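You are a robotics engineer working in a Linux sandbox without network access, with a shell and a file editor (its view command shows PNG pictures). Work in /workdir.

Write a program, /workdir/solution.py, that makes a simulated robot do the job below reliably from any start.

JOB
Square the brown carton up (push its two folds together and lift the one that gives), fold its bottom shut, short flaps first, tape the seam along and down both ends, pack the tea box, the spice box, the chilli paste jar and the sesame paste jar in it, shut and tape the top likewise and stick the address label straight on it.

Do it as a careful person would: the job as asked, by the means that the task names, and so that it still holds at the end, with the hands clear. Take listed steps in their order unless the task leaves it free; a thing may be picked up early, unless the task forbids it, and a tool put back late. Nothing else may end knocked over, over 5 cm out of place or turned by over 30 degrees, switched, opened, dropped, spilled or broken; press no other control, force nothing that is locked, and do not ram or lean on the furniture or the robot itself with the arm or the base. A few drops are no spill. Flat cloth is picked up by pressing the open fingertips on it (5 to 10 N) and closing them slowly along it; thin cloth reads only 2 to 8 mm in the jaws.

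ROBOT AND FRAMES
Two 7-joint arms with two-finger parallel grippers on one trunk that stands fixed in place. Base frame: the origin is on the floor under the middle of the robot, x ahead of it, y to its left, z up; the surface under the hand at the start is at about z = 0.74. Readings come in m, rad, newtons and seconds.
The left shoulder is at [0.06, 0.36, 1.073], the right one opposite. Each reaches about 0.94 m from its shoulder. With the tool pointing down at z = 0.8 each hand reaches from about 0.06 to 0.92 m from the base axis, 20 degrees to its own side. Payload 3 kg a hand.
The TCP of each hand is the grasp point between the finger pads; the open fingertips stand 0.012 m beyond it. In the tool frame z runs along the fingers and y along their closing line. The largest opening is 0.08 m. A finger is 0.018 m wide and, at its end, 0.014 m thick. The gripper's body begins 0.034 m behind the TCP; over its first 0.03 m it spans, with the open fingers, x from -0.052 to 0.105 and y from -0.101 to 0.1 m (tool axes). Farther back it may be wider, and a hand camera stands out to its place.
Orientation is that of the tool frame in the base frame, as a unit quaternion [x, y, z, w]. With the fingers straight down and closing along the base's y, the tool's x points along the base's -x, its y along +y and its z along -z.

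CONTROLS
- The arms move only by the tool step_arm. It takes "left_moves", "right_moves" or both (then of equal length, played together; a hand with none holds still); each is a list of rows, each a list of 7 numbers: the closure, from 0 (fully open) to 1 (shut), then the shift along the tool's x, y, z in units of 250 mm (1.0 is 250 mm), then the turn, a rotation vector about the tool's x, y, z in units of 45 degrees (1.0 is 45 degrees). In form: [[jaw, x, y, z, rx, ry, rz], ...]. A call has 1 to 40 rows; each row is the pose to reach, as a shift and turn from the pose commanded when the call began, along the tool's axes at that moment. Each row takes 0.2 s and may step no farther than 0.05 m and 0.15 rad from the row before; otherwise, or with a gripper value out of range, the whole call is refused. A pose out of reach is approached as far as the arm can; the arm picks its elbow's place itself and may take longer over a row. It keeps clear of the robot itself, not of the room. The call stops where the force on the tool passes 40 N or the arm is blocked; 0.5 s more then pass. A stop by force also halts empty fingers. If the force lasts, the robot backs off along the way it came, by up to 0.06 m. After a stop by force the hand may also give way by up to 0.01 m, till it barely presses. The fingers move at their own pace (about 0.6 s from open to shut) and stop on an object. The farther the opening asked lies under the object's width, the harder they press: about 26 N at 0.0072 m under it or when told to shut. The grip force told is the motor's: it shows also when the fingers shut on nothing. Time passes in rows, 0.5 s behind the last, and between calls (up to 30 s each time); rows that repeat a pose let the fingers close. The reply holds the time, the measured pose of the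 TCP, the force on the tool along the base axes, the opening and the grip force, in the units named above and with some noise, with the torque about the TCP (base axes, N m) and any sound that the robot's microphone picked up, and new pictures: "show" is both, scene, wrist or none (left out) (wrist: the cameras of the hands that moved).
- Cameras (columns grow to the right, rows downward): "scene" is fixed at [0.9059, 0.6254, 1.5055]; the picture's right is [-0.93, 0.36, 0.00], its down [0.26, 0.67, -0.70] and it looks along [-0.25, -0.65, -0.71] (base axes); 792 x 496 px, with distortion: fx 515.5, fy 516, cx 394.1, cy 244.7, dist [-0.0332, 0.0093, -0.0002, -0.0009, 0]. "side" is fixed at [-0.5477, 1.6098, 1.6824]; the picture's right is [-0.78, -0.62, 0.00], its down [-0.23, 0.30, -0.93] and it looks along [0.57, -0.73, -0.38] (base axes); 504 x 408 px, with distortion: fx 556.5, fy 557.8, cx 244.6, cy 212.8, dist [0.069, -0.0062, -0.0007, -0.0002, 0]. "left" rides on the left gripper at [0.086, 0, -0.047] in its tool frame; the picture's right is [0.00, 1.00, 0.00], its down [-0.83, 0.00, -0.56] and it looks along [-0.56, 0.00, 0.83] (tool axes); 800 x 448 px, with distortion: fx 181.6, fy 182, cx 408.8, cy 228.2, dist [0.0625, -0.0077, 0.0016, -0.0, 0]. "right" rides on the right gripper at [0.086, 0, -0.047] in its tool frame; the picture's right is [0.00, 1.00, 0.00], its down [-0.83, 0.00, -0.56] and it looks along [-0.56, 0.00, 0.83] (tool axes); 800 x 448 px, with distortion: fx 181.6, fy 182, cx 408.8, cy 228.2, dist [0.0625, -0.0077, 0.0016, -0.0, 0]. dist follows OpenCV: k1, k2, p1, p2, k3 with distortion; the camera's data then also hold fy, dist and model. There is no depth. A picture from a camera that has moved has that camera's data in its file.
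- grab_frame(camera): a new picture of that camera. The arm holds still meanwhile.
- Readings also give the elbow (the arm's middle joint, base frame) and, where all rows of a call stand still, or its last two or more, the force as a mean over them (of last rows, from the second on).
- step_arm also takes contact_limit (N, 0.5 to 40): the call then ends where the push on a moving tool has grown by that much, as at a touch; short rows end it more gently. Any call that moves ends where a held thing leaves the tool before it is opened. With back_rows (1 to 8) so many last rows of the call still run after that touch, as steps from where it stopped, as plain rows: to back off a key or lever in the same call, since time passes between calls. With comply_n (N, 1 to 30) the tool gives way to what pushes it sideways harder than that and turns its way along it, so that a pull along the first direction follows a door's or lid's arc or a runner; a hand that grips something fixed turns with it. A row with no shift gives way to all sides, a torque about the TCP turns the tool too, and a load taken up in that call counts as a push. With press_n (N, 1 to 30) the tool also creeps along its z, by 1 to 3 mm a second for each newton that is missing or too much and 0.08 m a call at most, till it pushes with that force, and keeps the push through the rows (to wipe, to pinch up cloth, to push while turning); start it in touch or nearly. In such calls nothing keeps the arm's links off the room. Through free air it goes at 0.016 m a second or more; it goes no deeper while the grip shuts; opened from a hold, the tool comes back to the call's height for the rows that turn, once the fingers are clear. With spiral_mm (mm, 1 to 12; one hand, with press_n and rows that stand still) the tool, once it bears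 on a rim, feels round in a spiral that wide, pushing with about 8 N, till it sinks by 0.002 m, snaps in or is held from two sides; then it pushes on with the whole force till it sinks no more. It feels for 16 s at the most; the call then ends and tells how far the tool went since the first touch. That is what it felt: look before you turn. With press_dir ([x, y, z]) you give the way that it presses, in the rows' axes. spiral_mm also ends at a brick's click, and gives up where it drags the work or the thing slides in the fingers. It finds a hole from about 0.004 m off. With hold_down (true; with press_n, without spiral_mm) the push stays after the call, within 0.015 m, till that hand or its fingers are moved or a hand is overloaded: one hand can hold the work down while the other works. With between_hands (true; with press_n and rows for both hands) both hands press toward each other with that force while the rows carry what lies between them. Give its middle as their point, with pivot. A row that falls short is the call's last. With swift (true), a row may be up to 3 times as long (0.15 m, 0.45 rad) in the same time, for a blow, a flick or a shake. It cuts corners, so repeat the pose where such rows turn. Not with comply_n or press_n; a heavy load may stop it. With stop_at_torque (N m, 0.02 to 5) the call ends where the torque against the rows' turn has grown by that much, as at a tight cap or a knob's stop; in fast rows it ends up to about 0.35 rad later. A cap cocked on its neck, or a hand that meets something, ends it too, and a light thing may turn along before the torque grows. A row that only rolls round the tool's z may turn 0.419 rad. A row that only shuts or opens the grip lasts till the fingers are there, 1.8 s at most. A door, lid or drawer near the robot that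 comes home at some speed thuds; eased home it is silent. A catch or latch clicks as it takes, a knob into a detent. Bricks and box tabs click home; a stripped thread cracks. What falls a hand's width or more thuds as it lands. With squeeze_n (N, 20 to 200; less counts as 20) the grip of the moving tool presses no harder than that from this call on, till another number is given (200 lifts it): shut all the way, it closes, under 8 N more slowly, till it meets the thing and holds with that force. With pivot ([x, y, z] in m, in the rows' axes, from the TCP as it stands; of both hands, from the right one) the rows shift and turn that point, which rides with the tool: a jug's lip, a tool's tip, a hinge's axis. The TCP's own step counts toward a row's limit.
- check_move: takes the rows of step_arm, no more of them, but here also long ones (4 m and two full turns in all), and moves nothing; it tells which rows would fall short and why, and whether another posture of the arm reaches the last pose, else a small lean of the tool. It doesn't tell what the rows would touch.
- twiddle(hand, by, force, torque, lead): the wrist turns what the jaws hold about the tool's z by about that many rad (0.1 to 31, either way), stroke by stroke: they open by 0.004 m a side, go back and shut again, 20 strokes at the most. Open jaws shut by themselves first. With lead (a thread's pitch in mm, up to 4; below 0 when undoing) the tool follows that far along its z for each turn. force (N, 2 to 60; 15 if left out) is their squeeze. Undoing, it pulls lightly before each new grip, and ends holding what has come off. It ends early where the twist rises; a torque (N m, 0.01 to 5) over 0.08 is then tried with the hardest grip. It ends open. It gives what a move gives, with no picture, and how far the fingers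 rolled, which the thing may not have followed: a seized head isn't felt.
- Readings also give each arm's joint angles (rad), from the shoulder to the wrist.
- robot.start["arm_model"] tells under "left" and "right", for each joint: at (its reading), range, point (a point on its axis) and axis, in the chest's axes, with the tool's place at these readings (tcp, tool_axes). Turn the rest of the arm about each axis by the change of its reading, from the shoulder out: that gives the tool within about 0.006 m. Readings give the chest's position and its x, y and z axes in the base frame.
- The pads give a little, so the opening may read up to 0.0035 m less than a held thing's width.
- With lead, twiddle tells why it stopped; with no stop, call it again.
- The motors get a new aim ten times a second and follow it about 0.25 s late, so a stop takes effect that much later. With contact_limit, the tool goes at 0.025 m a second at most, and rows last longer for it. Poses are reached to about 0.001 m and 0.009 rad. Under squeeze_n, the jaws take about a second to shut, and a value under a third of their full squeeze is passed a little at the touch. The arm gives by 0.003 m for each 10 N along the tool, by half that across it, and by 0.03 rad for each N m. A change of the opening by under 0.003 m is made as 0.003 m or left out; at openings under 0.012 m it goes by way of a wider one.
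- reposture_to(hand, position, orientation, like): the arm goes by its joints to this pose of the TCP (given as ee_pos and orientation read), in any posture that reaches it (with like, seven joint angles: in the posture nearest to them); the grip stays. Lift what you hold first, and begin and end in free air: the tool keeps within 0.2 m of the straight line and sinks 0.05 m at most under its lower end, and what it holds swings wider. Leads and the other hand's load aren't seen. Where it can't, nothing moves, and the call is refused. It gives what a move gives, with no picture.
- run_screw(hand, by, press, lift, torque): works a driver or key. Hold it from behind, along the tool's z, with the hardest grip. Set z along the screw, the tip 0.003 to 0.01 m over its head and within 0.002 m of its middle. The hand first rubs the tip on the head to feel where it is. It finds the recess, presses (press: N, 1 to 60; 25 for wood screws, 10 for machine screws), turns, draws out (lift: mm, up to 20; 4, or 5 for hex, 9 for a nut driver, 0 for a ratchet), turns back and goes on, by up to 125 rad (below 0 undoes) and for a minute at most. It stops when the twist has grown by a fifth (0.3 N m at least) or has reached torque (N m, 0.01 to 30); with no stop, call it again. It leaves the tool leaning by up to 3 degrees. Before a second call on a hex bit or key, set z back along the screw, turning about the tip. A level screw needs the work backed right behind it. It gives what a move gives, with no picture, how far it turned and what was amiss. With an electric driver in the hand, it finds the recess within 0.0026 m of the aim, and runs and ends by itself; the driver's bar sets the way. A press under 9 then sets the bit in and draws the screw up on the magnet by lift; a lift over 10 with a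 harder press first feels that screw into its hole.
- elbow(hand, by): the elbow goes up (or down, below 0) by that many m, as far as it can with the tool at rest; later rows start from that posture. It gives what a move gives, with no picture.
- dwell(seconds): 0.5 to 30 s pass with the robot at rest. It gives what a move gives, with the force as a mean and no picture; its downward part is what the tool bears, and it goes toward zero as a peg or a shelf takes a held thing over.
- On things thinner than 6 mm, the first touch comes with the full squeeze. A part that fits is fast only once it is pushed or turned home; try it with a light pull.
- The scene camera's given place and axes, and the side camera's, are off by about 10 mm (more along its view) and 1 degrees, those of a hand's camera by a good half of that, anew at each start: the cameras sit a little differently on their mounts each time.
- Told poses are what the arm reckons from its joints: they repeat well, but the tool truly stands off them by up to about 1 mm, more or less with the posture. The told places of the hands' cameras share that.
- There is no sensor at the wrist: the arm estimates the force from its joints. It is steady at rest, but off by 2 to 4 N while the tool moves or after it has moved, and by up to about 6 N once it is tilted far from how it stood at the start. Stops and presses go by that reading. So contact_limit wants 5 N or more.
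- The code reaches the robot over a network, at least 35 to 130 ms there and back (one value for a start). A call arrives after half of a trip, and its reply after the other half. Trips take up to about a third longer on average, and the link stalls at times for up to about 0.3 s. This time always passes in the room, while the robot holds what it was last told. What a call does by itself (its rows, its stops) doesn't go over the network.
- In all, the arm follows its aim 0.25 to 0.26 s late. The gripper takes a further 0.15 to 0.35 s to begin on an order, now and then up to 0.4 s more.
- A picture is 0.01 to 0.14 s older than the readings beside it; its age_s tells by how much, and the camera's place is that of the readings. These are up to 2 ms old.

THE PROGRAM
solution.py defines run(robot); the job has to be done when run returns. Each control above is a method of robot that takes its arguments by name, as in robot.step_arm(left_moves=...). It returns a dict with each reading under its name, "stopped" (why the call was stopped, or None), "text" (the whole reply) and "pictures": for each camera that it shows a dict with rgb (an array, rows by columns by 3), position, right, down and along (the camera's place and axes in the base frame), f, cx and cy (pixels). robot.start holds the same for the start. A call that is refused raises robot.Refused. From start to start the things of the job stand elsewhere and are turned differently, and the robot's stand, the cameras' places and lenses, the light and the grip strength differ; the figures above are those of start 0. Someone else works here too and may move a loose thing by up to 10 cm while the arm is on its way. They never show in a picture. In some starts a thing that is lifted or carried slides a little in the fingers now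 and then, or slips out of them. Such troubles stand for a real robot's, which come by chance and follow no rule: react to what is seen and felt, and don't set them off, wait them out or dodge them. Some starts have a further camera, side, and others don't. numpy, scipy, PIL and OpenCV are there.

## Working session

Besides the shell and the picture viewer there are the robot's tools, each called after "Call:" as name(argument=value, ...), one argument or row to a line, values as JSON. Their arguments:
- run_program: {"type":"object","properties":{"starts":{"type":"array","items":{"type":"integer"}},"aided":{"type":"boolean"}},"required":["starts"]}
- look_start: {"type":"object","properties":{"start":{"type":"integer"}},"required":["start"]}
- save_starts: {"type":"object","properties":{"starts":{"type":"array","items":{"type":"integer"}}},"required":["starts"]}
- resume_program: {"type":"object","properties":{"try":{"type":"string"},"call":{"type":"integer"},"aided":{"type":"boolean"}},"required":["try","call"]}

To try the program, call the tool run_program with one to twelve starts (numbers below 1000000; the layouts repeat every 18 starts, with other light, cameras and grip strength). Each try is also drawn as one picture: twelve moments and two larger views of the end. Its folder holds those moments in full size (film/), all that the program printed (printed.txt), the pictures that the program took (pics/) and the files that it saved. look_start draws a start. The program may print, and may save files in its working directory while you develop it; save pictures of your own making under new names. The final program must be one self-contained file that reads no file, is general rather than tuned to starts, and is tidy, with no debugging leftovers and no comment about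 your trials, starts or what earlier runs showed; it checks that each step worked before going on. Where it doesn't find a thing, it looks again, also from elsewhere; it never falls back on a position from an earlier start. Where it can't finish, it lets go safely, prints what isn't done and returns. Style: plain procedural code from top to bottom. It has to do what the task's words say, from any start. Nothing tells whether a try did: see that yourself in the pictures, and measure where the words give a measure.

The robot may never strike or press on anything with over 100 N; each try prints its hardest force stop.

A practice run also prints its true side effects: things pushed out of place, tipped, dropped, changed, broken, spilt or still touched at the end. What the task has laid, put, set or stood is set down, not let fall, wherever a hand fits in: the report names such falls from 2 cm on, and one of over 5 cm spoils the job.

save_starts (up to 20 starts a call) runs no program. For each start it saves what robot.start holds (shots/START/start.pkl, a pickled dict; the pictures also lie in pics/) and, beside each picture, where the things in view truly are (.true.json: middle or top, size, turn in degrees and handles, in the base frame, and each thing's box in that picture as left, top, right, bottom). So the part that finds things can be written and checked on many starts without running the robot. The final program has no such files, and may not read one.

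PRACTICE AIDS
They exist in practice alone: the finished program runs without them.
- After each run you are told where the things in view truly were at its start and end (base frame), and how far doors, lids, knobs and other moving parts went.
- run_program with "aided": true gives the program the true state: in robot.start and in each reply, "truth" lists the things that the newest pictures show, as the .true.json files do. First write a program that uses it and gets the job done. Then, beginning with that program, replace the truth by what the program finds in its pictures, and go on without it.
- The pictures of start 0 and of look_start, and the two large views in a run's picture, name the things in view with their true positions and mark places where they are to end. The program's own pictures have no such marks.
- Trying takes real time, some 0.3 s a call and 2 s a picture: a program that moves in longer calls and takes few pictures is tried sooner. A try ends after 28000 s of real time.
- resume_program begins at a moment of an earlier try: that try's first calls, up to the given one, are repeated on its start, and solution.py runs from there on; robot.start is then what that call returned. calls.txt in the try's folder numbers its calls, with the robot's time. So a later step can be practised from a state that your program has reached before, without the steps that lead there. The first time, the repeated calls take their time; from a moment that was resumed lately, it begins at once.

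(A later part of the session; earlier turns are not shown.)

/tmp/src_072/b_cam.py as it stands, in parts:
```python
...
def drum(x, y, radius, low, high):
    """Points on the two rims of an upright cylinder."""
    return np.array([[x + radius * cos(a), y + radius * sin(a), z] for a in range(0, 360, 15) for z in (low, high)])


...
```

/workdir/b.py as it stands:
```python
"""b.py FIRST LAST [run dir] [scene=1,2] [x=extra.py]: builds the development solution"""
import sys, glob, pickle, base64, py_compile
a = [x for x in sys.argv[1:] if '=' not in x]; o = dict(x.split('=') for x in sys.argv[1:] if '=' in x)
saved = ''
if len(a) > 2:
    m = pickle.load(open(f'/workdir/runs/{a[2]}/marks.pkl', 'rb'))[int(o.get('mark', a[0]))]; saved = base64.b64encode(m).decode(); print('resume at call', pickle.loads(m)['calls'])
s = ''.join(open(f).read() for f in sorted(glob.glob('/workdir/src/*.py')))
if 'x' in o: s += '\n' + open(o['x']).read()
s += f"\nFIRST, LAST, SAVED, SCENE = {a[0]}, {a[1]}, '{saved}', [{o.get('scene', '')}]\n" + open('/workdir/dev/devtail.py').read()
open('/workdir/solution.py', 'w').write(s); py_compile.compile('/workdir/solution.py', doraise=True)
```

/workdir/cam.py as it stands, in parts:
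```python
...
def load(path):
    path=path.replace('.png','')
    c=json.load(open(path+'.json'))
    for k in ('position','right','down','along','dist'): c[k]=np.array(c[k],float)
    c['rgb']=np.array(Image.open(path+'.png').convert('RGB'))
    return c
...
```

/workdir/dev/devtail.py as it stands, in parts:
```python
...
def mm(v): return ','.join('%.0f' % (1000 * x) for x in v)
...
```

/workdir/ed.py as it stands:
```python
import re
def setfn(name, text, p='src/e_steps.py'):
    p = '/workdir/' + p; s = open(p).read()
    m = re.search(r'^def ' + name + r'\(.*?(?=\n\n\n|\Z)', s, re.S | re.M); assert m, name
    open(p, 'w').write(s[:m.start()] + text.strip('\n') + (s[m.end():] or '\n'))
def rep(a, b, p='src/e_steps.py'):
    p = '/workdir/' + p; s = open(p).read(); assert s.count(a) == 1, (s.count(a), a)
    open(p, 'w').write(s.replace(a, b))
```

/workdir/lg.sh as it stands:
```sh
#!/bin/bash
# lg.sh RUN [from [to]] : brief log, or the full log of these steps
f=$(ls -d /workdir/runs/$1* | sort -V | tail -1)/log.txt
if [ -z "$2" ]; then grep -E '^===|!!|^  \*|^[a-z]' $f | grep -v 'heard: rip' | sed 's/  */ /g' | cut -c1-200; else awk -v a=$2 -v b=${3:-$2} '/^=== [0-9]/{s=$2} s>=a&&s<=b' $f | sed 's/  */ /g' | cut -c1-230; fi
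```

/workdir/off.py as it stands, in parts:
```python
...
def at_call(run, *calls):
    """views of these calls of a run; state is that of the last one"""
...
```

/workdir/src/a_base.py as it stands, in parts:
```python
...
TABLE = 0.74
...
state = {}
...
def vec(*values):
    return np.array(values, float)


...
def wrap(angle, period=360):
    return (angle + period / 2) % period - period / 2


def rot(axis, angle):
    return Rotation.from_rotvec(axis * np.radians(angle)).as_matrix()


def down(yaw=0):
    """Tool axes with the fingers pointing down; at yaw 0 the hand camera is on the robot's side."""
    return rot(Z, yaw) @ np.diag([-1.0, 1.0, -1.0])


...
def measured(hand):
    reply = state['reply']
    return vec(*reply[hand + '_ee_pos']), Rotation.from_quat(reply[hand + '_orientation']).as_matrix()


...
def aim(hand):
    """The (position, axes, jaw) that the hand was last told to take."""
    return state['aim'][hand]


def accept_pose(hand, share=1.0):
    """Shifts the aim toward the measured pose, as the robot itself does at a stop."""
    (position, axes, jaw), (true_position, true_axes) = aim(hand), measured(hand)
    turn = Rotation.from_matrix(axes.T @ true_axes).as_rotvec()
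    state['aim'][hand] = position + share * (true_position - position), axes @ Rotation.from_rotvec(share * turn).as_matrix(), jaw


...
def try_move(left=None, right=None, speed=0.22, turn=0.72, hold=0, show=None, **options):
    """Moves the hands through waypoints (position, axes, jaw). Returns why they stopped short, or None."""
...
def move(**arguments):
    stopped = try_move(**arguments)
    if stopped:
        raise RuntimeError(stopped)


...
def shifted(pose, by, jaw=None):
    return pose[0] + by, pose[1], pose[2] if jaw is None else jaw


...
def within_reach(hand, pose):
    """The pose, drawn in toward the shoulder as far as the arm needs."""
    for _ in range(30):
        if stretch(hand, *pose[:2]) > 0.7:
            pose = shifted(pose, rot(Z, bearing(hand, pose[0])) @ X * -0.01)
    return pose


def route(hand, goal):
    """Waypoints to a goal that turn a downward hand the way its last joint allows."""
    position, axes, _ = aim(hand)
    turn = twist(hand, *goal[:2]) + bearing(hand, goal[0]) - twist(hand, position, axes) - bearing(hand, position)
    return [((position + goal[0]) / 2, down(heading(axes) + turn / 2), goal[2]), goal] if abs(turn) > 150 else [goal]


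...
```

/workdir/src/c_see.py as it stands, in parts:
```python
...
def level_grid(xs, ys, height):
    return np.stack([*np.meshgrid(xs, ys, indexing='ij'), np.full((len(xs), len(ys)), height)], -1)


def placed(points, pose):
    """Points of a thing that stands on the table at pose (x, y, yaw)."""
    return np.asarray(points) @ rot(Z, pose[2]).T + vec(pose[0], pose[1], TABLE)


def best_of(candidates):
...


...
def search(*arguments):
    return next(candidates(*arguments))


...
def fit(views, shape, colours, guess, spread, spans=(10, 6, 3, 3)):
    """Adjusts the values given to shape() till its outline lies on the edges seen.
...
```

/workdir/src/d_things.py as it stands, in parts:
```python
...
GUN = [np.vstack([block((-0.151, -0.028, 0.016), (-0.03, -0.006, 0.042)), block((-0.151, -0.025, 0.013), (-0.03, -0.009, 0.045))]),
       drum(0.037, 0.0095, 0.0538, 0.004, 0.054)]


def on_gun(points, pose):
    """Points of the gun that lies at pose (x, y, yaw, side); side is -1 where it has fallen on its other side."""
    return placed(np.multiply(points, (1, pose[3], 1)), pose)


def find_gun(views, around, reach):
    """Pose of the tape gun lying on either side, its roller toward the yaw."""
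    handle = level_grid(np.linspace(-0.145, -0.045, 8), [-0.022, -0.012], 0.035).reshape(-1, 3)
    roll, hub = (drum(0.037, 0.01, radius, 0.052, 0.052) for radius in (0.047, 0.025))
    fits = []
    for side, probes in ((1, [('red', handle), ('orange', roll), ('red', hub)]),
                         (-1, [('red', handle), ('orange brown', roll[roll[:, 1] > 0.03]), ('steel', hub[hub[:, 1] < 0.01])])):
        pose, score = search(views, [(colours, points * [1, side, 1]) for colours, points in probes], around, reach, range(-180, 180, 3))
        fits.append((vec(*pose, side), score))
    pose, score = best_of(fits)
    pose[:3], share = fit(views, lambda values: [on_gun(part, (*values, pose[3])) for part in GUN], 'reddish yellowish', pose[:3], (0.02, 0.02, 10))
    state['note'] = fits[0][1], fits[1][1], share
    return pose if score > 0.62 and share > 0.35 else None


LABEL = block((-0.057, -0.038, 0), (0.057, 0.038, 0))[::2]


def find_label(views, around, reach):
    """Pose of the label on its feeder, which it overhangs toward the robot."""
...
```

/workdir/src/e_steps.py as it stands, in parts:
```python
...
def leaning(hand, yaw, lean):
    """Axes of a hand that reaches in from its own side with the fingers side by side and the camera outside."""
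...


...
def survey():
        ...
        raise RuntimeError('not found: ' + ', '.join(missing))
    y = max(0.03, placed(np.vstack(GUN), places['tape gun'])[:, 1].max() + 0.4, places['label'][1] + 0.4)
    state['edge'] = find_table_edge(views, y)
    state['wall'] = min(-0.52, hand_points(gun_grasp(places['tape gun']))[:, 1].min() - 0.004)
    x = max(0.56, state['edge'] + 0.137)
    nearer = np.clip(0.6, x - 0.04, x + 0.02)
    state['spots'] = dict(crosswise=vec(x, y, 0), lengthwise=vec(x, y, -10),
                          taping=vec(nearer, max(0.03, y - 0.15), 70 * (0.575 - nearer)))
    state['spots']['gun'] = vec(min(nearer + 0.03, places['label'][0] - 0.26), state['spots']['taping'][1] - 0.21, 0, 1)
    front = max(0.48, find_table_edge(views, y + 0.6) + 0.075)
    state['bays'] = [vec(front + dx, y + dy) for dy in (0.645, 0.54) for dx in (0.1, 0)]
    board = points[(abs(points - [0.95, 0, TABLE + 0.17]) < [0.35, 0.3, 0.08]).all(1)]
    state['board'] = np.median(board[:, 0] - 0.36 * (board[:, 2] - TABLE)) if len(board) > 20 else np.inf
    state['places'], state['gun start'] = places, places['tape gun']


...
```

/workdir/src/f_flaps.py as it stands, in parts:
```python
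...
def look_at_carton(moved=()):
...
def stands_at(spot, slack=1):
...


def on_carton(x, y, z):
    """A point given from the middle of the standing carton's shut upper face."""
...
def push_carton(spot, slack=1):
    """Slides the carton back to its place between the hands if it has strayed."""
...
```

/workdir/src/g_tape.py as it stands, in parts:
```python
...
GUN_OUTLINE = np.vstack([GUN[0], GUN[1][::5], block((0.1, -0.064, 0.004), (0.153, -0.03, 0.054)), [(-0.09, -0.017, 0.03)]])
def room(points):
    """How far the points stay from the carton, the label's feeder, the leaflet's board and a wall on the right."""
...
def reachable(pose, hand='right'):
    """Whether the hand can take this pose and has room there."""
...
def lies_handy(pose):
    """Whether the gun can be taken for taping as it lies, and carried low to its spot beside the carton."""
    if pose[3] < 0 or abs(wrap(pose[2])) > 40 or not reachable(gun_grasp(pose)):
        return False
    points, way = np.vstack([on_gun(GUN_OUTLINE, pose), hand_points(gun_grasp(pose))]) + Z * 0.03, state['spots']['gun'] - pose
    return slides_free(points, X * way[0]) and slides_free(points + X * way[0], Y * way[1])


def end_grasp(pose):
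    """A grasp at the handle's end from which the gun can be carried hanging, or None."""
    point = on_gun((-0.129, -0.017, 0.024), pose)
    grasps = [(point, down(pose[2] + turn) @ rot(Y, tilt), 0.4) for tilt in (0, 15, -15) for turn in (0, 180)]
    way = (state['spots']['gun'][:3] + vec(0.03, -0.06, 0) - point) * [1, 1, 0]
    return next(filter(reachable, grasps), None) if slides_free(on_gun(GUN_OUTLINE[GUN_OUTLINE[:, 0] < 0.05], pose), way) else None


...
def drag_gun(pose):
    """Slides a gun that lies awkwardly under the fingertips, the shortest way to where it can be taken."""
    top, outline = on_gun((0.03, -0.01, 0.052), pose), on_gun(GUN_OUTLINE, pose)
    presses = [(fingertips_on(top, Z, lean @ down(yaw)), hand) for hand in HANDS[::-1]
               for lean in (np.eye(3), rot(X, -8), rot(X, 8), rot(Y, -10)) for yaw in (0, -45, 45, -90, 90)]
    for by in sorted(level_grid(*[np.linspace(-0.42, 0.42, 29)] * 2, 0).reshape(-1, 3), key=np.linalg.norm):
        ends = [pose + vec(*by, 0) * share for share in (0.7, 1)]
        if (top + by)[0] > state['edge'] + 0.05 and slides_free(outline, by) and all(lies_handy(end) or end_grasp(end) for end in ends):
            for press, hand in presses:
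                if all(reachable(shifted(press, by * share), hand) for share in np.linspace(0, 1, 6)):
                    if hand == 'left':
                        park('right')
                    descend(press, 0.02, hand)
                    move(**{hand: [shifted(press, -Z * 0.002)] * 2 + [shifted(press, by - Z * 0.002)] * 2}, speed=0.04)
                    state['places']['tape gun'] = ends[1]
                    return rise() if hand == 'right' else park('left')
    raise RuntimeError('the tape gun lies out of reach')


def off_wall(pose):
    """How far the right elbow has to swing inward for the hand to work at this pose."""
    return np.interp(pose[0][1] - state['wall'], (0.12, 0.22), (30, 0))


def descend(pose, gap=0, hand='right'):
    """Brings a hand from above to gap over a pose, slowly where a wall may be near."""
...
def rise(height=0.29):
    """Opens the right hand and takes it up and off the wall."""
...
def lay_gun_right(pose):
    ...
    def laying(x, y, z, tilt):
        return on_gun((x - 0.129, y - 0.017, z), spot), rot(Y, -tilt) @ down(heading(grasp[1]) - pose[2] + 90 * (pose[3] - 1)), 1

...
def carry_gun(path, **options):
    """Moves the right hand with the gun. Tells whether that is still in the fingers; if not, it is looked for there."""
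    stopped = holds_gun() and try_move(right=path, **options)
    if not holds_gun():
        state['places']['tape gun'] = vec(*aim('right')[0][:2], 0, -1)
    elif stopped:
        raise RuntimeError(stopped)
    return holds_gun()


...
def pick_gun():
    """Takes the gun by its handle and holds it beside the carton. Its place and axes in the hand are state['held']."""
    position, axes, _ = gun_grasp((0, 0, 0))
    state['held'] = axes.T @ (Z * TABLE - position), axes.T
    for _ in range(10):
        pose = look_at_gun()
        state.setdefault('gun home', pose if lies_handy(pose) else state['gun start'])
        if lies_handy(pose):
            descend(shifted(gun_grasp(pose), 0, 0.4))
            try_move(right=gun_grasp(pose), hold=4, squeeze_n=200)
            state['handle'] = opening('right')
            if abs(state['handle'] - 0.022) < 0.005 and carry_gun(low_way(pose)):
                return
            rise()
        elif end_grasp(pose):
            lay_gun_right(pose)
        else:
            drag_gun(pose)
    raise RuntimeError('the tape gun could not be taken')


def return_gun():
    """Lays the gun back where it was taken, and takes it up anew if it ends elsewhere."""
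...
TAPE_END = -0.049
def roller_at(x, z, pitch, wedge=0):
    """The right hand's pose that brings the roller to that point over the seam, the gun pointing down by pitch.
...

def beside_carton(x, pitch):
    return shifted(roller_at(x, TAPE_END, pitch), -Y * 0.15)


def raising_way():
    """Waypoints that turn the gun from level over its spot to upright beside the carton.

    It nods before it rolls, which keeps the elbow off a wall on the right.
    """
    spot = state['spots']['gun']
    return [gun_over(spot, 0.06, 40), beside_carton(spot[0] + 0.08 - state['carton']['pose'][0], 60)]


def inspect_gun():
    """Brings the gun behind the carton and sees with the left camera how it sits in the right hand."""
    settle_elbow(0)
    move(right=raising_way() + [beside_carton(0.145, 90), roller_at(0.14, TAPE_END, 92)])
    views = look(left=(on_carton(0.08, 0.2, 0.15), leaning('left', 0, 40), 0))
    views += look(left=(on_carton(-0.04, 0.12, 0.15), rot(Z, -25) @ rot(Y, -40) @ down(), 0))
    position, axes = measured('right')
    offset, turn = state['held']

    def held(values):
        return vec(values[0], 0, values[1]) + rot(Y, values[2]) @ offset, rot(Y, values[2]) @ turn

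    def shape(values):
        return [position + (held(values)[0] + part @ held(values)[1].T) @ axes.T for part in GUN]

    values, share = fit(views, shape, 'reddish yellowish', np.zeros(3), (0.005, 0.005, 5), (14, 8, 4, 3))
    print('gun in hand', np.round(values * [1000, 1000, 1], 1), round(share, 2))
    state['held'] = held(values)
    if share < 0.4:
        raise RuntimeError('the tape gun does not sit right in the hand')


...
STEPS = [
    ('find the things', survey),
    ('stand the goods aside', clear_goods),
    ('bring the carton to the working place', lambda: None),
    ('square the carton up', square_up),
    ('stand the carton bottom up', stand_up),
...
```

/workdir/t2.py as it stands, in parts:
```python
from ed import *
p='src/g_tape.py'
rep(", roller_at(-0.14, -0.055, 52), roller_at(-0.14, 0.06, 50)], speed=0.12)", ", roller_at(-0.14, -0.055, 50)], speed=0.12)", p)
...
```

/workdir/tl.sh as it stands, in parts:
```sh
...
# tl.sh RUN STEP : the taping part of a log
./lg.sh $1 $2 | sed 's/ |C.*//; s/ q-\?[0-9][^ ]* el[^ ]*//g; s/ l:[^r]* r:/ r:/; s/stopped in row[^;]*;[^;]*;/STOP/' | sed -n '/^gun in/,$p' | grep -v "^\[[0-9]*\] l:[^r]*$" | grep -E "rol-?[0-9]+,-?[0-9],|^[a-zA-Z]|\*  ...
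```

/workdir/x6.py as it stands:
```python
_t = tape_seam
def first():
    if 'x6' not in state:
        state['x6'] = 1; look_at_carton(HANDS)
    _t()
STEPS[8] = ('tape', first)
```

View /workdir/pics/a.jpg

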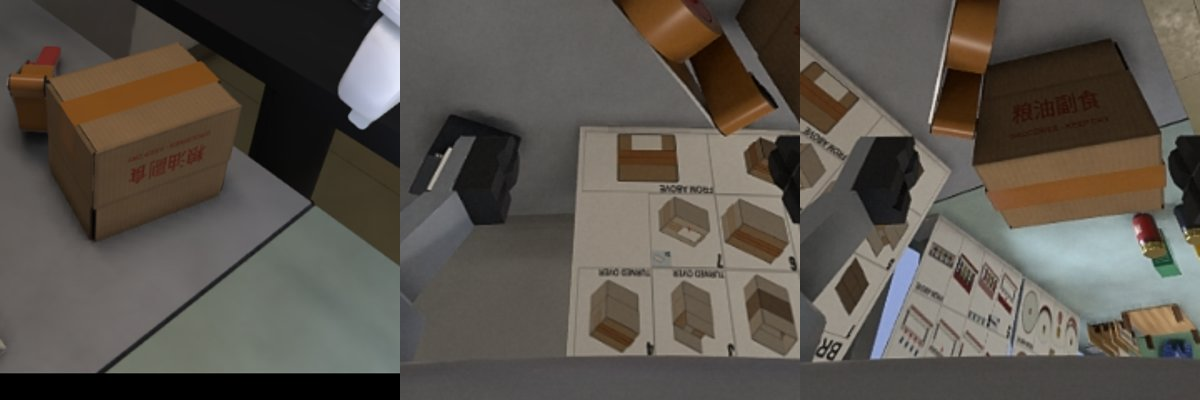

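```bash
cd /workdir && cat > /tmp/p.py <<'E'
import sys; sys.path.insert(0,'/workdir')
from ed import *
A='src/a_base.py'; G='src/g_tape.py'; F='src/f_flaps.py'; D='src/d_things.py'; E='src/e_steps.py'
rep('''       drum(0.037, 0.0095, 0.0538, 0.004, 0.054)]
''','''       drum(0.037, 0.0095, 0.0538, 0.004, 0.054)]
# How it can rest, as a turn and the height of its middle: on that side, on the other, or on edge with its roll down or up.
GUN_RESTS = [(np.eye(3), 0.029), (rot(X, 180), 0.029), (rot(Y, -21.3) @ rot(X, -90), 0.049), (rot(Y, -6.8) @ rot(X, 90), 0.046)]
''',D)
setfn('on_gun','''def on_gun(points, pose):
    """Points of the gun that rests at pose (x, y, yaw, rest)."""
    turn, height = GUN_RESTS[int(pose[3])]
    return placed((points - Z * 0.029) @ turn.T + Z * height, pose)
''',D)
setfn('find_gun','''def find_gun(views, around, reach):
    """Pose of the tape gun, its roller toward the yaw, or None."""
    handle = 'red', level_grid(np.linspace(-0.145, -0.045, 8), [-0.022, -0.012], 0.029).reshape(-1, 3)
    roll, hub = (drum(0.037, 0.01, radius, 0.052, 0.052) for radius in (0.047, 0.025))
    band = 'orange', drum(0.037, 0.01, 0.045, 0.02, 0.04)
    marks = ([('orange', roll), ('red', hub)],
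             [('orange brown', roll[roll[:, 1] > 0.03] - Z * 0.046), ('steel', hub[hub[:, 1] < 0.01] - Z * 0.046)], [band], [band])
    fits = [(None, 0)]
    for rest, probes in enumerate(marks):
        probes = [(colours, (on_gun(points, (0, 0, 0, rest)) * 2).round(2) / 2 - Z * TABLE) for colours, points in probes + [handle]]
        pose, score = search(views, probes, around, reach, range(-180, 180, 3))
        if score > 0.62:
            pose, share = fit(views, lambda values: [on_gun(part, (*values, rest)) for part in GUN], 'reddish yellowish', pose, (0.02, 0.02, 10))
            fits.append((vec(*pose, rest), (score + share) * (share > 0.35)))
        if fits[-1][1] > 1.6:
            break
    state['note'] = [entry[1] for entry in fits[1:]]
    return best_of(fits)[0]
''',D)
rep("state['spots']['taping'][1] - 0.21, 0, 1)","state['spots']['taping'][1] - 0.21, 0, 0)",E)
rep("if pose[3] < 0 or abs","if pose[3] or abs",G)
rep("point = on_gun((-0.129, -0.017, 0.024), pose)","point = on_gun((-0.129, -0.017, 0.029), pose) - Z * 0.005",G)
rep("top, outline = on_gun((0.03, -0.01, 0.052), pose), on","top, outline = on_gun((0.03, -0.01, 0.029), pose) + Z * 0.023, on",G)
rep("- pose[2] + 90 * (pose[3] - 1))","- pose[2] + 180 * pose[3])",G)
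rep("vec(*aim('right')[0][:2], 0, -1)","vec(*aim('right')[0][:2], 0, 1)",G)
rep('''        elif end_grasp(pose):
''','''        elif pose[3] > 1:
            tip_gun(pose)
        elif end_grasp(pose):
''',G)
rep('''def off_wall(pose):''','''def tip_gun(pose):
    """Eases a gun that stands on edge over onto its side, the right one if there is room."""
    top = on_gun((0.037, 0.0095, 0.029), pose) + Z * 0.048
    way = on_gun((0, 0, 0), pose) - on_gun((0, 0, 1), pose)
    for way in sorted((way, -way), key=lambda way: -min(0, room(on_gun(GUN_OUTLINE, pose) + way * 0.11))):
        for axes in (down(yaw) @ rot(Y, tilt) for tilt in (0, 20, -20) for yaw in (0, 45, -45, 90, -90)):
            start, end = (top - way * 0.055, axes, 1), (top + way * 0.03, axes, 1)
            if reachable(start) and reachable(end):
                descend(start)
                move(right=end, speed=0.025)
                return rise()
    raise RuntimeError('the tape gun stands out of reach')


def off_wall(pose):''',G)
E
python3 /tmp/p.py; grep -n "def at_call" -A8 off.py; cat > gunr.py <<'E'
"""offline regression of find_gun"""
exec(open('/workdir/off.py').read())
import re
bad=0;cnt=0;worst=0
for d in sorted(sum([glob.glob(f'runs/{r}*') for r in sys.argv[1:]],[])):
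    L=open(d+'/log.txt').read().split('\n'); seen=set()
    for i,l in enumerate(L):
        m=re.match(r'  \* gun .*true (-?\d+),(-?\d+),(\d+) y(-?\d+) t(\d+)',l)
        if not m or not L[i-1].startswith('['): continue
        key=(m.group(0).split('true')[1],L[i-1].split()[1][:5])
        if key in seen: continue
        seen.add(key)
        n=int(L[i-1][1:].split(']')[0]); views=at_call(os.path.basename(d),n)
        views=views[0] if isinstance(views,tuple) else views
        p=find_gun(views,state['places']['tape gun'],.2); t=np.array(m.groups(),float); cnt+=1
        e=None if p is None else np.round([p[0]*1000-t[0],p[1]*1000-t[1],wrap(p[2]-t[3]),p[3]])
        if e is None or abs(e[:3]).max()>3 or t[4]>5 or e[3]: print(d[5:],n,t,e,np.round(state['note'],2))
print(cnt)
E
python3 gunr.py 080 072 069 071 2>&1 | tail -30
```

```text
45:def at_call(run, *calls):
46-    """views of these calls of a run; state is that of the last one"""
47-    d = sorted(glob.glob(f'/workdir/runs/{run}*'))[-1]; R = pickle.load(open(d + '/replies.pkl', 'rb')); views = []
48-    for n in calls:
49-        r, s = R[n]; state.update(pickle.loads(s)); hands = [h for h in HANDS if h in r['pictures']]
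50-        for h in hands:
51-            k = [m for m in sorted(R) if h in R[m][0]['pictures']]; fs = sorted(glob.glob(f'{d}/pics/*_{h}.png'), key=lambda f: int(os.path.basename(f).split('_')[0]))[-len(k):]
52-            r['pictures'][h]['rgb'] = np.array(Image.open(fs[k.index(n)]).convert('RGB'))
53-        state['reply'] = r; views += take_views(hands)
069_start18 99 [ 666. -438.  767.   44.  176.] [-1.  2. -1.  1.] [1.66]
069_start18 105 [ 634. -351.  767.   44.  176.] [-1.  2. -1.  1.] [1.61]
080_start34 104 [758.  73. 767. -75. 176.] [-4. -3.  3.  1.] [1.43 1.11]
080_start34 106 [760.  74. 767. -75. 176.] [-1.  1.  2.  1.] [1.53 1.03]
080_start34 113 [674.  18. 769. -76. 180.] [-0.  1. -0.  1.] [1.61]
080_start34 200 [ 583. -158.  789.   46.   90.] [ 1. -0.  0.  2.] [0.   1.66]
080_start34 202 [ 583. -158.  789.   46.   90.] [ 1.  0. -0.  2.] [0.   1.68]
080_start34 203 [ 583. -158.  789.   46.   90.] [ 0. -0.  0.  2.] [0.   1.63]
080_start34 204 [ 583. -158.  789.   46.   90.] [ 1. -0.  1.  2.] [0.   1.68]
080_start34 230 [ 583. -158.  789.   46.   90.] [ 1. -0.  0.  2.] [0.   1.64]
86
```

```bash
cd /workdir && cat > mk.py <<'E'
"""mk.py RUN CALL : makes mark 50 from the state at a picture call"""
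import pickle,sys
d='/workdir/runs/'+sys.argv[1]; n=int(sys.argv[2])
m=pickle.load(open(d+'/marks.pkl','rb')); R=pickle.load(open(d+'/replies.pkl','rb'))
s=pickle.loads(R[n][1]); s['calls']=n
if len(sys.argv)>3: exec(sys.argv[3])
m[50]=pickle.dumps(s); pickle.dump(m,open(d+'/marks.pkl','wb'))
E
python3 mk.py 080_start34 199 "
for p in (s['spots']['gun'],s['gun home'],s['gun start']): p[3]=0
s['places']['tape gun'][3]=1"; wc -l runs/080_start34/calls.txt; sed -n '1,3p;$p' runs/080_start34/calls.txt | cut -c1-150;  python3 b.py 8 9 080_start34 mark=50 x=x6.py
```

```text
238 runs/080_start34/calls.txt
1 1.3 s step_arm
2 2.8 s step_arm
3 5.9 s step_arm
238 638.4 s reposture_to
resume at call 199
```

Call:
resume_program(
  try="080_start34",
  call=199,
  aided=true,
)

```text
start 34: the program ran to its end; ended at 641 s after 52 calls; force stops 2, the hardest at 63 N; side effects: none; picture: runs/081_start34/film.png
truly, at the start (base frame, m): brown carton middle [0.588, -0.111, 0.742], turned -84.0 degrees; tea box middle [0.584, 0.057, 0.777], turned 99.0 degrees; brown carton inside top [0.544, -0.116, 0.819], turned -84.0 degrees; spice box middle [0.471, 0.188, 0.775], turned 24.0 degrees; chilli paste jar middle [0.676, 0.174, 0.777], turned 82.0 degrees; sesame paste jar middle [0.791, 0.091, 0.773], turned 139.0 degrees; address label middle [0.878, -0.414, 0.815], turned -122.0 degrees; brown carton back bottom flap middle [0.515, -0.27, 0.751], turned to 0.0 degrees (shut 90.0, open 0.0); brown carton back wall middle [0.603, -0.261, 0.751], turned to 178.0 degrees (shut 90.0, open 0.0); brown carton front bottom flap middle [0.5, -0.12, 0.742], turned to 0.0 degrees (shut 90.0, open 0.0); brown carton left bottom flap middle [0.501,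 -0.09, 0.748], turned to 0.0 degrees (shut 90.0, open 0.0); brown carton left wall middle [0.585, -0.081, 0.748], turned to 2.0 degrees (shut 90.0, open 0.0); brown carton back top flap middle [0.692, -0.252, 0.751], turned to 0.0 degrees (shut 90.0, open 0.0); brown carton front top flap middle [0.677, -0.103, 0.742], turned to 0.0 degrees (shut 90.0, open 0.0); red tape gun middle [0.633, -0.437, 0.769], turned 22.0 degrees; brown carton left top flap middle [0.67, -0.073, 0.748], turned to 0.0 degrees (shut 90.0, open 0.0)
truly, at the end (base frame, m): brown carton middle [0.174, 0.231, 0.066], turned 78.0 degrees; tea box middle [0.58, 0.685, 0.777], turned 90.0 degrees; spice box middle [0.48, 0.686, 0.775], turned 90.0 degrees; chilli paste jar middle [0.581, 0.58, 0.777], turned 84.0 degrees; sesame paste jar middle [0.481, 0.579, 0.773], turned 135.0 degrees; address label middle [0.878, -0.414, 0.815], turned -122.0 degrees; red tape gun middle [0.634, -0.434, 0.769], turned 22.0 degrees
truly, parts that move: brown carton back bottom flap turns from 90 (shut) to 0 (open) degrees: 0 at the start, 0 to 48.6 on the way, 47.5 at the end; brown carton back wall turns from 90 (shut) to 0 (open) degrees: 178 at the start, 87.6 to 178 on the way, 87.6 at the end; brown carton front bottom flap turns from 90 (shut) to 0 (open) degrees: 0 at the start, 0 to 83.2 on the way, 67.7 at the end; brown carton left bottom flap turns from 90 (shut) to 0 (open) degrees: 0 at the start, 0 to 89.3 on the way, 88.7 at the end; brown carton left wall turns from 90 (shut) to 0 (open) degrees: 2 at the start, 2 to 92.4 on the way, 92.4 at the end; brown carton back top flap turns from 90 (shut) to 0 (open) degrees: 0 at the start, -2.5 to 1.7 on the way, -2.5 at the end; brown carton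 front top flap turns from 90 (shut) to 0 (open) degrees: 0 at the start, -2.3 to 0.6 on the way, -1.3 at the end; brown carton left top flap turns from 90 (shut) to 0 (open) degrees: 0 at the start, 0 to 0 on the way, 0 at the end
```

```bash
cd /workdir && ./lg.sh 081 | grep -v '!!rol' | sed 's/stopped in row//; s/; the comm.*//' | cut -c1-170 | head -24
```

```text
=== 8 tape t=518.5
 * gun 597,-274 12.0 0.0 (180) true 597,-274,769 y12 t0 
 * gun 597,-274 12.2 0.0 (179) true 597,-274,769 y12 t0 
 * gun 633,-434 22.3 0.0 (176) true 634,-434,769 y22 t0 
 * carton False 581,30 y-0.6 sk0.3 88/88/74/72 (17 -1) C171,232,67 y76 t52
 * carton False 581,30 y-0.6 sk0.3 88/88/74/72 (14 -0) C171,232,67 y76 t52
 * carton False 581,30 y-0.6 sk0.3 88/88/74/72 (17 -1) C172,232,67 y77 t52
failed look_for:780 < look_at_carton:1137 < tape_seam:1756 < first:1961 RuntimeError: the carton is not to be seen as it should be
 * carton False 581,30 y-0.6 sk0.3 88/88/74/72 (22 -2) C172,232,67 y77 t52
 * carton False 581,30 y-0.6 sk0.3 88/88/74/72 (17 2) C172,232,67 y77 t52
 * carton False 581,30 y-0.6 sk0.3 88/88/74/72 (17 -2) C172,232,67 y77 t52
 * carton False 581,30 y-0.6 sk0.3 88/88/74/72 (20 -2) C172,232,67 y77 t52
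 * carton False 581,30 y-0.6 sk0.3 88/88/74/72 (17 2) C172,232,67 y77 t52
 * carton False 581,30 y-0.6 sk0.3 88/88/74/72 (16 -1) C173,232,67 y77 t52
 * carton False 581,30 y-0.6 sk0.3 88/88/74/72 (20 -2) C173,231,67 y77 t52
 * carton False 581,30 y-0.6 sk0.3 88/88/74/72 (17 -1) C173,231,67 y77 t52
 * carton False 581,30 y-0.6 sk0.3 88/88/74/72 (16 -1) C173,231,67 y77 t52
 * carton False 581,30 y-0.6 sk0.3 88/88/74/72 (21 -2) C173,231,67 y78 t52
 * carton False 581,30 y-0.6 sk0.3 88/88/74/72 (17 3) C173,231,67 y78 t52
 * carton False 581,30 y-0.6 sk0.3 88/88/74/72 (16 -1) C174,231,66 y78 t52
```

```bash
cd /workdir && cat > x7.py <<'E'
# dev only: lets the gun go at random points of its upright carry
import sys
rng = np.random.default_rng(SEED)
_move, _interp, CUT = move, interpolate, {}
def interpolate(*a):
    rows = _interp(*a)
    if 'at' in CUT:
        r = rows['right']; k = int(CUT.pop('at') * len(r)); r = r + r[-1:] * 4
        rows['right'] = r[:k] + [(p, R, .45) for p, R, _ in r[k:k + 4]]
    return rows
def move(**kw):
    who = sys._getframe(1).f_code.co_name
    if who in ('inspect_gun', 'roll_tape') and isinstance(kw.get('right'), list) and len(kw) == 1 and CUT.get('who') == who:
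        CUT['at'] = u = rng.uniform(0.1, 0.85); del CUT['who']
        try_move(**kw); print('DROP', who, round(u, 2), mm(measured('right')[0]))
        accept_pose('right'); try_move(right=shifted(aim('right'), 0, .45), hold=3); try_move(right=shifted(aim('right'), 0, 1), hold=3)
        raise RuntimeError('dropped')
    _move(**kw)
def roll_tape():
    move(left=(on_carton(0, .21, .13), leaning('left', 0, 12), 0))
    move(right=[beside_carton(0.145, 90), beside_carton(-0.14, 50), roller_at(-0.14, TAPE_END, 50)], speed=.22)
    move(right=[beside_carton(-0.14, 50)] + raising_way()[::-1])
_t = tape_seam
def drops(who):
    def step():
        for p in (state['spots']['gun'], state['gun start']): p[3] = 0
        if 'x7' not in state: state['x7'] = 1; state['places']['tape gun'][3] = 0
        if not hasattr(step, 'done'):
            step.done = 1; CUT['who'] = who; _t()
        elif 'gun home' in state and not stands_at('taping'):
            pick_gun(); return_gun(); look_at_carton()
        push_carton('taping')
    return step
_run = run
def run(robot):
    _run(robot)
for i in range(20): STEPS[i] = ('drop', drops(rng.choice(['inspect_gun', 'roll_tape'])))
STEPS += [('drop', drops(rng.choice(['inspect_gun', 'roll_tape']))) for i in range(10)]
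E
sed -i '1a SEED = 1' x7.py; python3 b.py 8 15 072_start25 x=x7.py
```

```text
resume at call 89
```

Call:
resume_program(
  try="072_start25",
  call=89,
  aided=true,
)

```text
start 25: the program ran to its end; ended at 539 s after 130 calls; force stops 0; side effects: order gun on the floor; picture: runs/082_start25/film.png
truly, at the start (base frame, m): brown carton middle [0.52, 0.027, 0.742], turned -2.0 degrees; tea box middle [0.438, 0.341, 0.777], turned -123.0 degrees; brown carton inside top [0.518, -0.017, 0.818], turned -2.0 degrees; spice box middle [0.753, 0.223, 0.775], turned -30.0 degrees; chilli paste jar middle [0.63, 0.232, 0.777], turned -170.0 degrees; sesame paste jar middle [0.513, 0.245, 0.773], turned -112.0 degrees; address label middle [0.714, -0.24, 0.815], turned -102.0 degrees; label feeder middle [0.74, -0.245, 0.777], turned -102.0 degrees; brown carton back bottom flap middle [0.666, -0.067, 0.751], turned to 0.0 degrees (shut 90.0, open 0.0); brown carton front bottom flap middle [0.516, -0.061, 0.742], turned to 0.0 degrees (shut 90.0, open 0.0); brown carton right bottom flap middle [0.696, -0.064, 0.744], turned to -0.0 degrees (shut 90.0, open 0.0); brown carton left bottom flap middle [0.487, -0.056, 0.748], turned to 0.0 degrees (shut 90.0, open 0.0); red tape gun middle [0.616, -0.419, 0.769], turned 7.0 degrees; brown carton left top flap middle [0.493, 0.113, 0.748], turned to 0.0 degrees (shut 90.0, open 0.0); brown carton back wall middle [0.67, 0.022, 0.751], turned to 178.0 degrees (shut 90.0, open 0.0); brown carton front top flap middle [0.523, 0.116, 0.742], turned to 0.0 degrees (shut 90.0, open 0.0)
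truly, at the end (base frame, m): brown carton middle [0.52, 0.193, 0.866], turned -73.0 degrees; tea box middle [0.581, 0.701, 0.777], turned -90.0 degrees; brown carton inside top [0.593, 0.215, 0.911], turned -73.0 degrees; spice box middle [0.48, 0.805, 0.775], turned -90.0 degrees; chilli paste jar middle [0.58, 0.805, 0.777], turned 99.0 degrees; sesame paste jar middle [0.48, 0.7, 0.773], turned -111.0 degrees; address label middle [0.714, -0.24, 0.815], turned -102.0 degrees; brown carton left bottom flap middle [0.573, 0.281, 0.915], turned to 87.0 degrees (shut 90.0, open 0.0); brown carton back bottom flap middle [0.639, 0.23, 0.942], turned to 48.4 degrees (shut 90.0, open 0.0); brown carton front bottom flap middle [0.548, 0.201, 0.941], turned to 50.5 degrees (shut 90.0, open 0.0); brown carton left wall middle [0.562, 0.317, 0.866], turned to 89.9 degrees (shut 90.0, open 0.0); brown carton right bottom flap middle [0.613, 0.15, 0.915], turned to 87.0 degrees (shut 90.0, open 0.0); brown carton back wall middle [0.667, 0.238, 0.866], turned to 90.1 degrees (shut 90.0, open 0.0); brown carton left top flap middle [0.562, 0.317, 0.782], turned to 0.3 degrees (shut 90.0, open 0.0); brown carton right wall middle [0.625, 0.113, 0.866], turned to 89.9 degrees (shut 90.0, open 0.0); brown carton back top flap middle [0.666, 0.238, 0.778], turned to 1.2 degrees (shut 90.0, open 0.0)
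truly, parts that move: brown carton back bottom flap turns from 90 (shut) to 0 (open) degrees: 0 at the start, 0 to 90.3 on the way, 48.4 at the end; brown carton front bottom flap turns from 90 (shut) to 0 (open) degrees: 0 at the start, 0 to 90.4 on the way, 50.5 at the end; brown carton right bottom flap turns from 90 (shut) to 0 (open) degrees: -0 at the start, -0.1 to 107 on the way, 87 at the end; brown carton left bottom flap turns from 90 (shut) to 0 (open) degrees: 0 at the start, 0 to 114.2 on the way, 87 at the end; brown carton left top flap turns from 90 (shut) to 0 (open) degrees: 0 at the start, 0 to 0.4 on the way, 0.3 at the end; brown carton back wall turns from 90 (shut) to 0 (open) degrees: 178 at the start, 45 to 178 on the way, 90.1 at the end; brown carton front top flap turns from 90 (shut) to 0 (open) degrees: 0 at the start, 0 to 2.8 on the way, 0.2 at the end; brown carton right wall turns from 90 (shut) to 0 (open) degrees: 2 at the start, 2 to 135 on the way, 89.9 at the end
```

```bash
cd /workdir && cat > dl.sh <<'E'
#!/bin/bash
./lg.sh $1 | grep -v '!!rol\|^===\|^gun in\|dropped\|^Trying' | sed 's/stopped in row//; s/; the comm.*//; s/ t [0-9]* b:.*//; s/ sk[-0-9.]* [-0-9\/]* / /; s/; rol.*//; s/ q-\?[0-9][^ ]* el[^ ]*//g' | cut -c1-150 | uniq | head -${2:-60}
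E
chmod +x dl.sh; sed -i 's/\^\[a-z\]/^[a-zD]/' lg.sh; ./dl.sh 082
```

```text
 * gun 617,-419 7.6 0.0 (182) true 616,-419,769 y7 t0 
DROP inspect_gun 0.44 470,-127,1038
 * carton True 593,215 y-72.6 (89 0) true 593,215,911 y-73
 * carton True 593,215 y-72.7 (94 0) true 593,215,911 y-73
 * gun 430,-106 2.3 2.0 (0 145 144) true 429,-107,783 y1 t90 
 * gun 430,-107 0.7 2.0 (0 141 140) true 429,-107,783 y1 t90 
 * gun 430,-171 -8.0 2.0 (0 137 135) true 429,-172,783 y-7 t90 
 * gun 429,-171 -5.9 2.0 (0 140 137) true 429,-172,783 y-7 t90 
 * gun 426,-240 -5.7 2.0 (0 137 136) true 424,-241,783 y-4 t90 
 * gun 423,-240 -4.5 3.0 (0 139 140) true 424,-241,783 y-4 t90 
 * gun 424,-241 -4.6 3.0 (0 139 143) true 424,-241,783 y-4 t90 
 * gun 431,-174 11.7 2.0 (0 138 133) true 431,-175,784 y10 t90 
 * gun 433,-175 9.2 2.0 (0 138 135) true 431,-175,784 y10 t90 
 * gun 433,-229 -15.9 2.0 (0 137 136) true 433,-229,784 y-16 t90 
 * gun 435,-228 -13.6 2.0 (0 144 135) true 433,-229,784 y-16 t90 
 * gun 418,-294 -17.7 2.0 (0 134 129) true 416,-294,782 y-17 t90 
 * gun 416,-293 -13.5 2.0 (0 135 126) true 416,-294,782 y-17 t90 
 * gun 397,-356 -19.2 2.0 (0 133 132) true 398,-357,781 y-18 t90 
 * gun 398,-357 -14.6 2.0 (0 132 123) true 398,-357,781 y-18 t90 
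 * gun 381,-423 -19.1 2.0 (0 139 138) true 380,-423,781 y-18 t90 
 * gun 381,-421 -14.2 2.0 (0 133 130) true 380,-423,781 y-18 t90 
[180] r:425,-402,1030 F0,0,-0 w48 !!heard: thud, thud, thud 
 * gun None () true 380,-423,781 y-18 t90 
failed seek:894 < look_at_gun:1450 < pick_gun:1570 < step:1988 RuntimeError: the tape gun is not to be found
 * carton True 593,215 y-72.7 (97 -0) true 593,215,911 y-73
 * gun None () true 380,-423,781 y-18 t90 
failed seek:894 < look_at_gun:1450 < pick_gun:1570 < step:1988 RuntimeError: the tape gun is not to be found
 * carton True 593,216 y-72.7 (97 -0) true 593,215,911 y-73
 * gun None () true 380,-423,781 y-18 t90 
failed seek:894 < look_at_gun:1450 < pick_gun:1570 < step:1988 RuntimeError: the tape gun is not to be found
 * carton True 593,215 y-72.7 (96 -0) true 593,215,911 y-73
 * gun None () true 380,-423,781 y-18 t90 
failed seek:894 < look_at_gun:1450 < pick_gun:1570 < step:1988 RuntimeError: the tape gun is not to be found
```

```bash
cd /workdir && python3 - <<'E'
import pickle,glob,numpy as np
np.set_printoptions(precision=2,suppress=True)
for d in sorted(glob.glob('runs/063_*')+glob.glob('runs/072_*')):
    s=pickle.loads(pickle.load(open(d+'/marks.pkl','rb'))[1])
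    print(d[-2:],'edge %.2f board %.2f'%(s['edge'],s['board']),'label',s['places']['label'],'gun',s['places']['tape gun'][:3],'tap',s['spots']['taping'][:2],'spot',s['spots'].get('gun',np.zeros(2))[:2])
E
```

```text
Traceback (most recent call last):
  File "<stdin>", line 5, in <module>
KeyError: 'edge'
```

```bash
cd /workdir && python3 - <<'E'
import pickle,glob,numpy as np
np.set_printoptions(precision=2,suppress=True)
for d in sorted(glob.glob('runs/063_*')+glob.glob('runs/072_*')):
    s=pickle.loads(pickle.load(open(d+'/marks.pkl','rb'))[1])
    print(d[-2:],'edge %.2f board %.2f'%(s.get('edge',s['spots']['crosswise'][0]-.137),s['board']),'label',s['places']['label'],'gun',s['places']['tape gun'][:3],'tap',s['spots']['taping'][:2])
E
```

```text
18 edge 0.44 board 0.98 label [  0.81  -0.24 -16.19] gun [ 0.72 -0.41 -2.67] tap [0.6  0.03]
19 edge 0.42 board 0.96 label [ 0.85 -0.38  9.64] gun [ 0.59 -0.48 14.92] tap [0.58 0.03]
20 edge 0.49 board 1.00 label [ 0.94 -0.31  1.7 ] gun [ 0.69 -0.41 20.86] tap [0.6  0.03]
21 edge 0.42 board 0.86 label [ 0.75 -0.41 -0.01] gun [ 0.58 -0.55  5.25] tap [0.58 0.03]
22 edge 0.49 board 1.04 label [ 0.93 -0.34 -0.69] gun [ 0.69 -0.47  3.9 ] tap [0.6  0.03]
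23 edge 0.42 board 0.91 label [ 0.8  -0.36  0.1 ] gun [ 0.63 -0.5   4.92] tap [0.58 0.03]
24 edge 0.34 board 0.81 label [ 0.77 -0.31  2.37] gun [ 0.61 -0.46  3.36] tap [0.58 0.03]
25 edge 0.34 board 0.85 label [  0.71  -0.24 -11.72] gun [ 0.62 -0.42  7.53] tap [0.58 0.03]
26 edge 0.44 board 0.90 label [ 0.89 -0.44 15.46] gun [ 0.68 -0.53 -5.28] tap [0.6  0.03]
27 edge 0.49 board 1.01 label [ 0.92 -0.26 -1.31] gun [ 0.71 -0.31 17.68] tap [0.6  0.03]
28 edge 0.39 board 0.91 label [ 0.88 -0.26  0.9 ] gun [ 0.6  -0.4  21.71] tap [0.58 0.03]
29 edge 0.54 board 1.06 label [ 0.92 -0.3   2.26] gun [ 0.88 -0.45  1.46] tap [0.64 0.03]
30 edge 0.34 board 0.89 label [ 0.8  -0.44  6.33] gun [ 0.55 -0.5  17.65] tap [0.58 0.03]
31 edge 0.44 board 0.97 label [ 0.89 -0.43  3.79] gun [ 0.73 -0.59  5.62] tap [0.6  0.03]
32 edge 0.49 board 1.01 label [ 0.92 -0.34  1.62] gun [ 0.7  -0.44  5.18] tap [0.6  0.03]
33 edge 0.39 board 0.91 label [ 0.8  -0.31  0.08] gun [ 0.63 -0.45  4.98] tap [0.58 0.03]
34 edge 0.40 board 0.89 label [  0.88  -0.41 -32.27] gun [ 0.63 -0.44 22.39] tap [0.58 0.03]
35 edge 0.49 board 1.01 label [ 0.9  -0.26 -0.1 ] gun [ 0.73 -0.4   5.03] tap [0.6  0.03]
```

```bash
cd /workdir && cat > /tmp/p.py <<'E'
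import sys; sys.path.insert(0,'/workdir')
from ed import *
G='src/g_tape.py'
setfn('tip_gun','''def tip_gun(pose):
    """Takes a gun that stands on edge by its roll, carries it to its spot and eases it over onto its side."""
    foot, spot = on_gun((0.037, 0.0095, 0.029), pose) * [1, 1, 0] + Z * TABLE, placed((0.04, 0, 0), state['spots']['gun'])
    for turn, tilt in ((0, -15), (180, -35), (0, 0), (180, -20), (0, -35)):
        grasp = foot + Z * 0.088, rot(Z, pose[2]) @ rot(Y, tilt) @ down(turn), 0

        def tipped(angle, rise):
            edge, axes = spot + vec(0, -0.029, rise), rot(Z, -pose[2] - turn) @ grasp[1]
            return edge + rot(X, angle) @ vec(0, 0.029, 0.088), rot(X, angle) @ axes, 1

        if reachable(grasp):
            descend(grasp)
            move(right=shifted(grasp, 0, 1), hold=5, squeeze_n=200)
            try_move(right=within_reach('right', shifted(grasp, Z * 0.04, 1)), speed=0.08)
            state['places']['tape gun'] = state['spots']['gun'] + vec(0, -0.08, 0, 1)
            try_move(right=route('right', shifted(tipped(0, 0.04), -Y * 0.06)) + [tipped(0, 0.008), tipped(25, 0.006), tipped(50, 0.004)], speed=0.08)
            accept_pose('right')
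            move(right=[(None, None, 0)] * 4 + [shifted(aim('right'), aim('right')[1][:, 2] * -0.07, 0)], speed=0.05)
            return move(right=(spot + vec(0, -0.1, 0.29), down(), 0))
    raise RuntimeError('the tape gun stands out of reach')
''',G)
setfn('beside_carton','''def beside_carton(x, pitch):
    return shifted(roller_at(x, -state['carton']['middle'], pitch), -Y * 0.15)
''',G)
rep("beside_carton(spot[0] + 0.08 - state['carton']['pose'][0], 60)]","beside_carton(spot[0] + 0.11 - state['carton']['pose'][0], 60)]",G)
rep("raising_way() + [beside_carton(0.145, 90), roller_at","raising_way() + [beside_carton(0.145, 88), roller_at",G)
E
python3 /tmp/p.py; sed -i 's/^SEED = 1/SEED = 2/' x7.py; python3 b.py 8 17 072_start32 x=x7.py
```

```text
resume at call 89
```

Call:
resume_program(
  try="072_start32",
  call=89,
  aided=true,
)

```text
start 32: the program ran to its end; ended at 429 s after 77 calls; force stops 0; side effects: none; picture: runs/083_start32/film.png
truly, at the start (base frame, m): brown carton middle [0.658, -0.034, 0.742], turned -74.0 degrees; tea box middle [0.574, 0.186, 0.777], turned 140.0 degrees; brown carton inside top [0.615, -0.046, 0.818], turned -74.0 degrees; spice box middle [0.683, 0.289, 0.775], turned 163.0 degrees; chilli paste jar middle [0.664, 0.209, 0.777], turned -85.0 degrees; sesame paste jar middle [0.853, 0.311, 0.773], turned -172.0 degrees; address label middle [0.926, -0.34, 0.815], turned -88.0 degrees; brown carton back bottom flap middle [0.612, -0.202, 0.751], turned to 0.0 degrees (shut 90.0, open 0.0); brown carton back wall middle [0.698, -0.179, 0.751], turned to 178.0 degrees (shut 90.0, open 0.0); brown carton front bottom flap middle [0.572, -0.058, 0.742], turned to 0.0 degrees (shut 90.0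, open 0.0); brown carton left bottom flap middle [0.568, -0.028, 0.748], turned to 0.0 degrees (shut 90.0, open 0.0); brown carton left wall middle [0.649, -0.005, 0.748], turned to 2.0 degrees (shut 90.0, open 0.0); brown carton back top flap middle [0.783, -0.155, 0.751], turned to 0.0 degrees (shut 90.0, open 0.0); red tape gun middle [0.697, -0.439, 0.769], turned 5.0 degrees; brown carton front top flap middle [0.743, -0.01, 0.742], turned to 0.0 degrees (shut 90.0, open 0.0); brown carton left top flap middle [0.731, 0.018, 0.748], turned to 0.0 degrees (shut 90.0, open 0.0)
truly, at the end (base frame, m): brown carton middle [0.6, -0.041, 0.866], turned 0.0 degrees; tea box middle [0.571, 0.601, 0.777], turned 90.0 degrees; brown carton inside top [0.6, 0.036, 0.911], turned 0.0 degrees; spice box middle [0.571, 0.704, 0.775], turned -90.0 degrees; chilli paste jar middle [0.672, 0.6, 0.777], turned 179.0 degrees; sesame paste jar middle [0.671, 0.706, 0.773], turned 101.0 degrees; address label middle [0.926, -0.34, 0.815], turned -88.0 degrees; brown carton back bottom flap middle [0.606, 0.084, 0.943], turned to 48.1 degrees (shut 90.0, open 0.0); brown carton back wall middle [0.607, 0.112, 0.866], turned to 92.5 degrees (shut 90.0, open 0.0); brown carton left bottom flap middle [0.534, 0.034, 0.914], turned to 88.7 degrees (shut 90.0, open 0.0); brown carton front bottom flap middle [0.6, -0.011, 0.94], turned to 52.4 degrees (shut 90.0, open 0.0); brown carton right bottom flap middle [0.672, 0.037, 0.914], turned to 88.6 degrees (shut 90.0, open 0.0); brown carton left wall middle [0.496, 0.036, 0.866], turned to 87.5 degrees (shut 90.0, open 0.0); brown carton back top flap middle [0.607, 0.112, 0.778], turned to -0.1 degrees (shut 90.0, open 0.0); brown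 carton right wall middle [0.71, 0.035, 0.866], turned to 87.5 degrees (shut 90.0, open 0.0)
truly, parts that move: brown carton back bottom flap turns from 90 (shut) to 0 (open) degrees: 0 at the start, -0.1 to 90.3 on the way, 48.1 at the end; brown carton back wall turns from 90 (shut) to 0 (open) degrees: 178 at the start, 45 to 178 on the way, 92.5 at the end; brown carton front bottom flap turns from 90 (shut) to 0 (open) degrees: 0 at the start, 0 to 90.3 on the way, 52.4 at the end; brown carton left bottom flap turns from 90 (shut) to 0 (open) degrees: 0 at the start, 0 to 111.5 on the way, 88.7 at the end; brown carton left wall turns from 90 (shut) to 0 (open) degrees: 2 at the start, 2 to 135 on the way, 87.5 at the end; brown carton back top flap turns from 90 (shut) to 0 (open) degrees: 0 at the start, -0.3 to 0.6 on the way, -0.1 at the end; brown carton front top flap turns from 90 (shut) to 0 (open) degrees: 0 at the start, 0 to 1.8 on the way, 1.1 at the end; brown carton left top flap turns from 90 (shut) to 0 (open) degrees: 0 at the start, 0 to 0 on the way, 0 at the end
```

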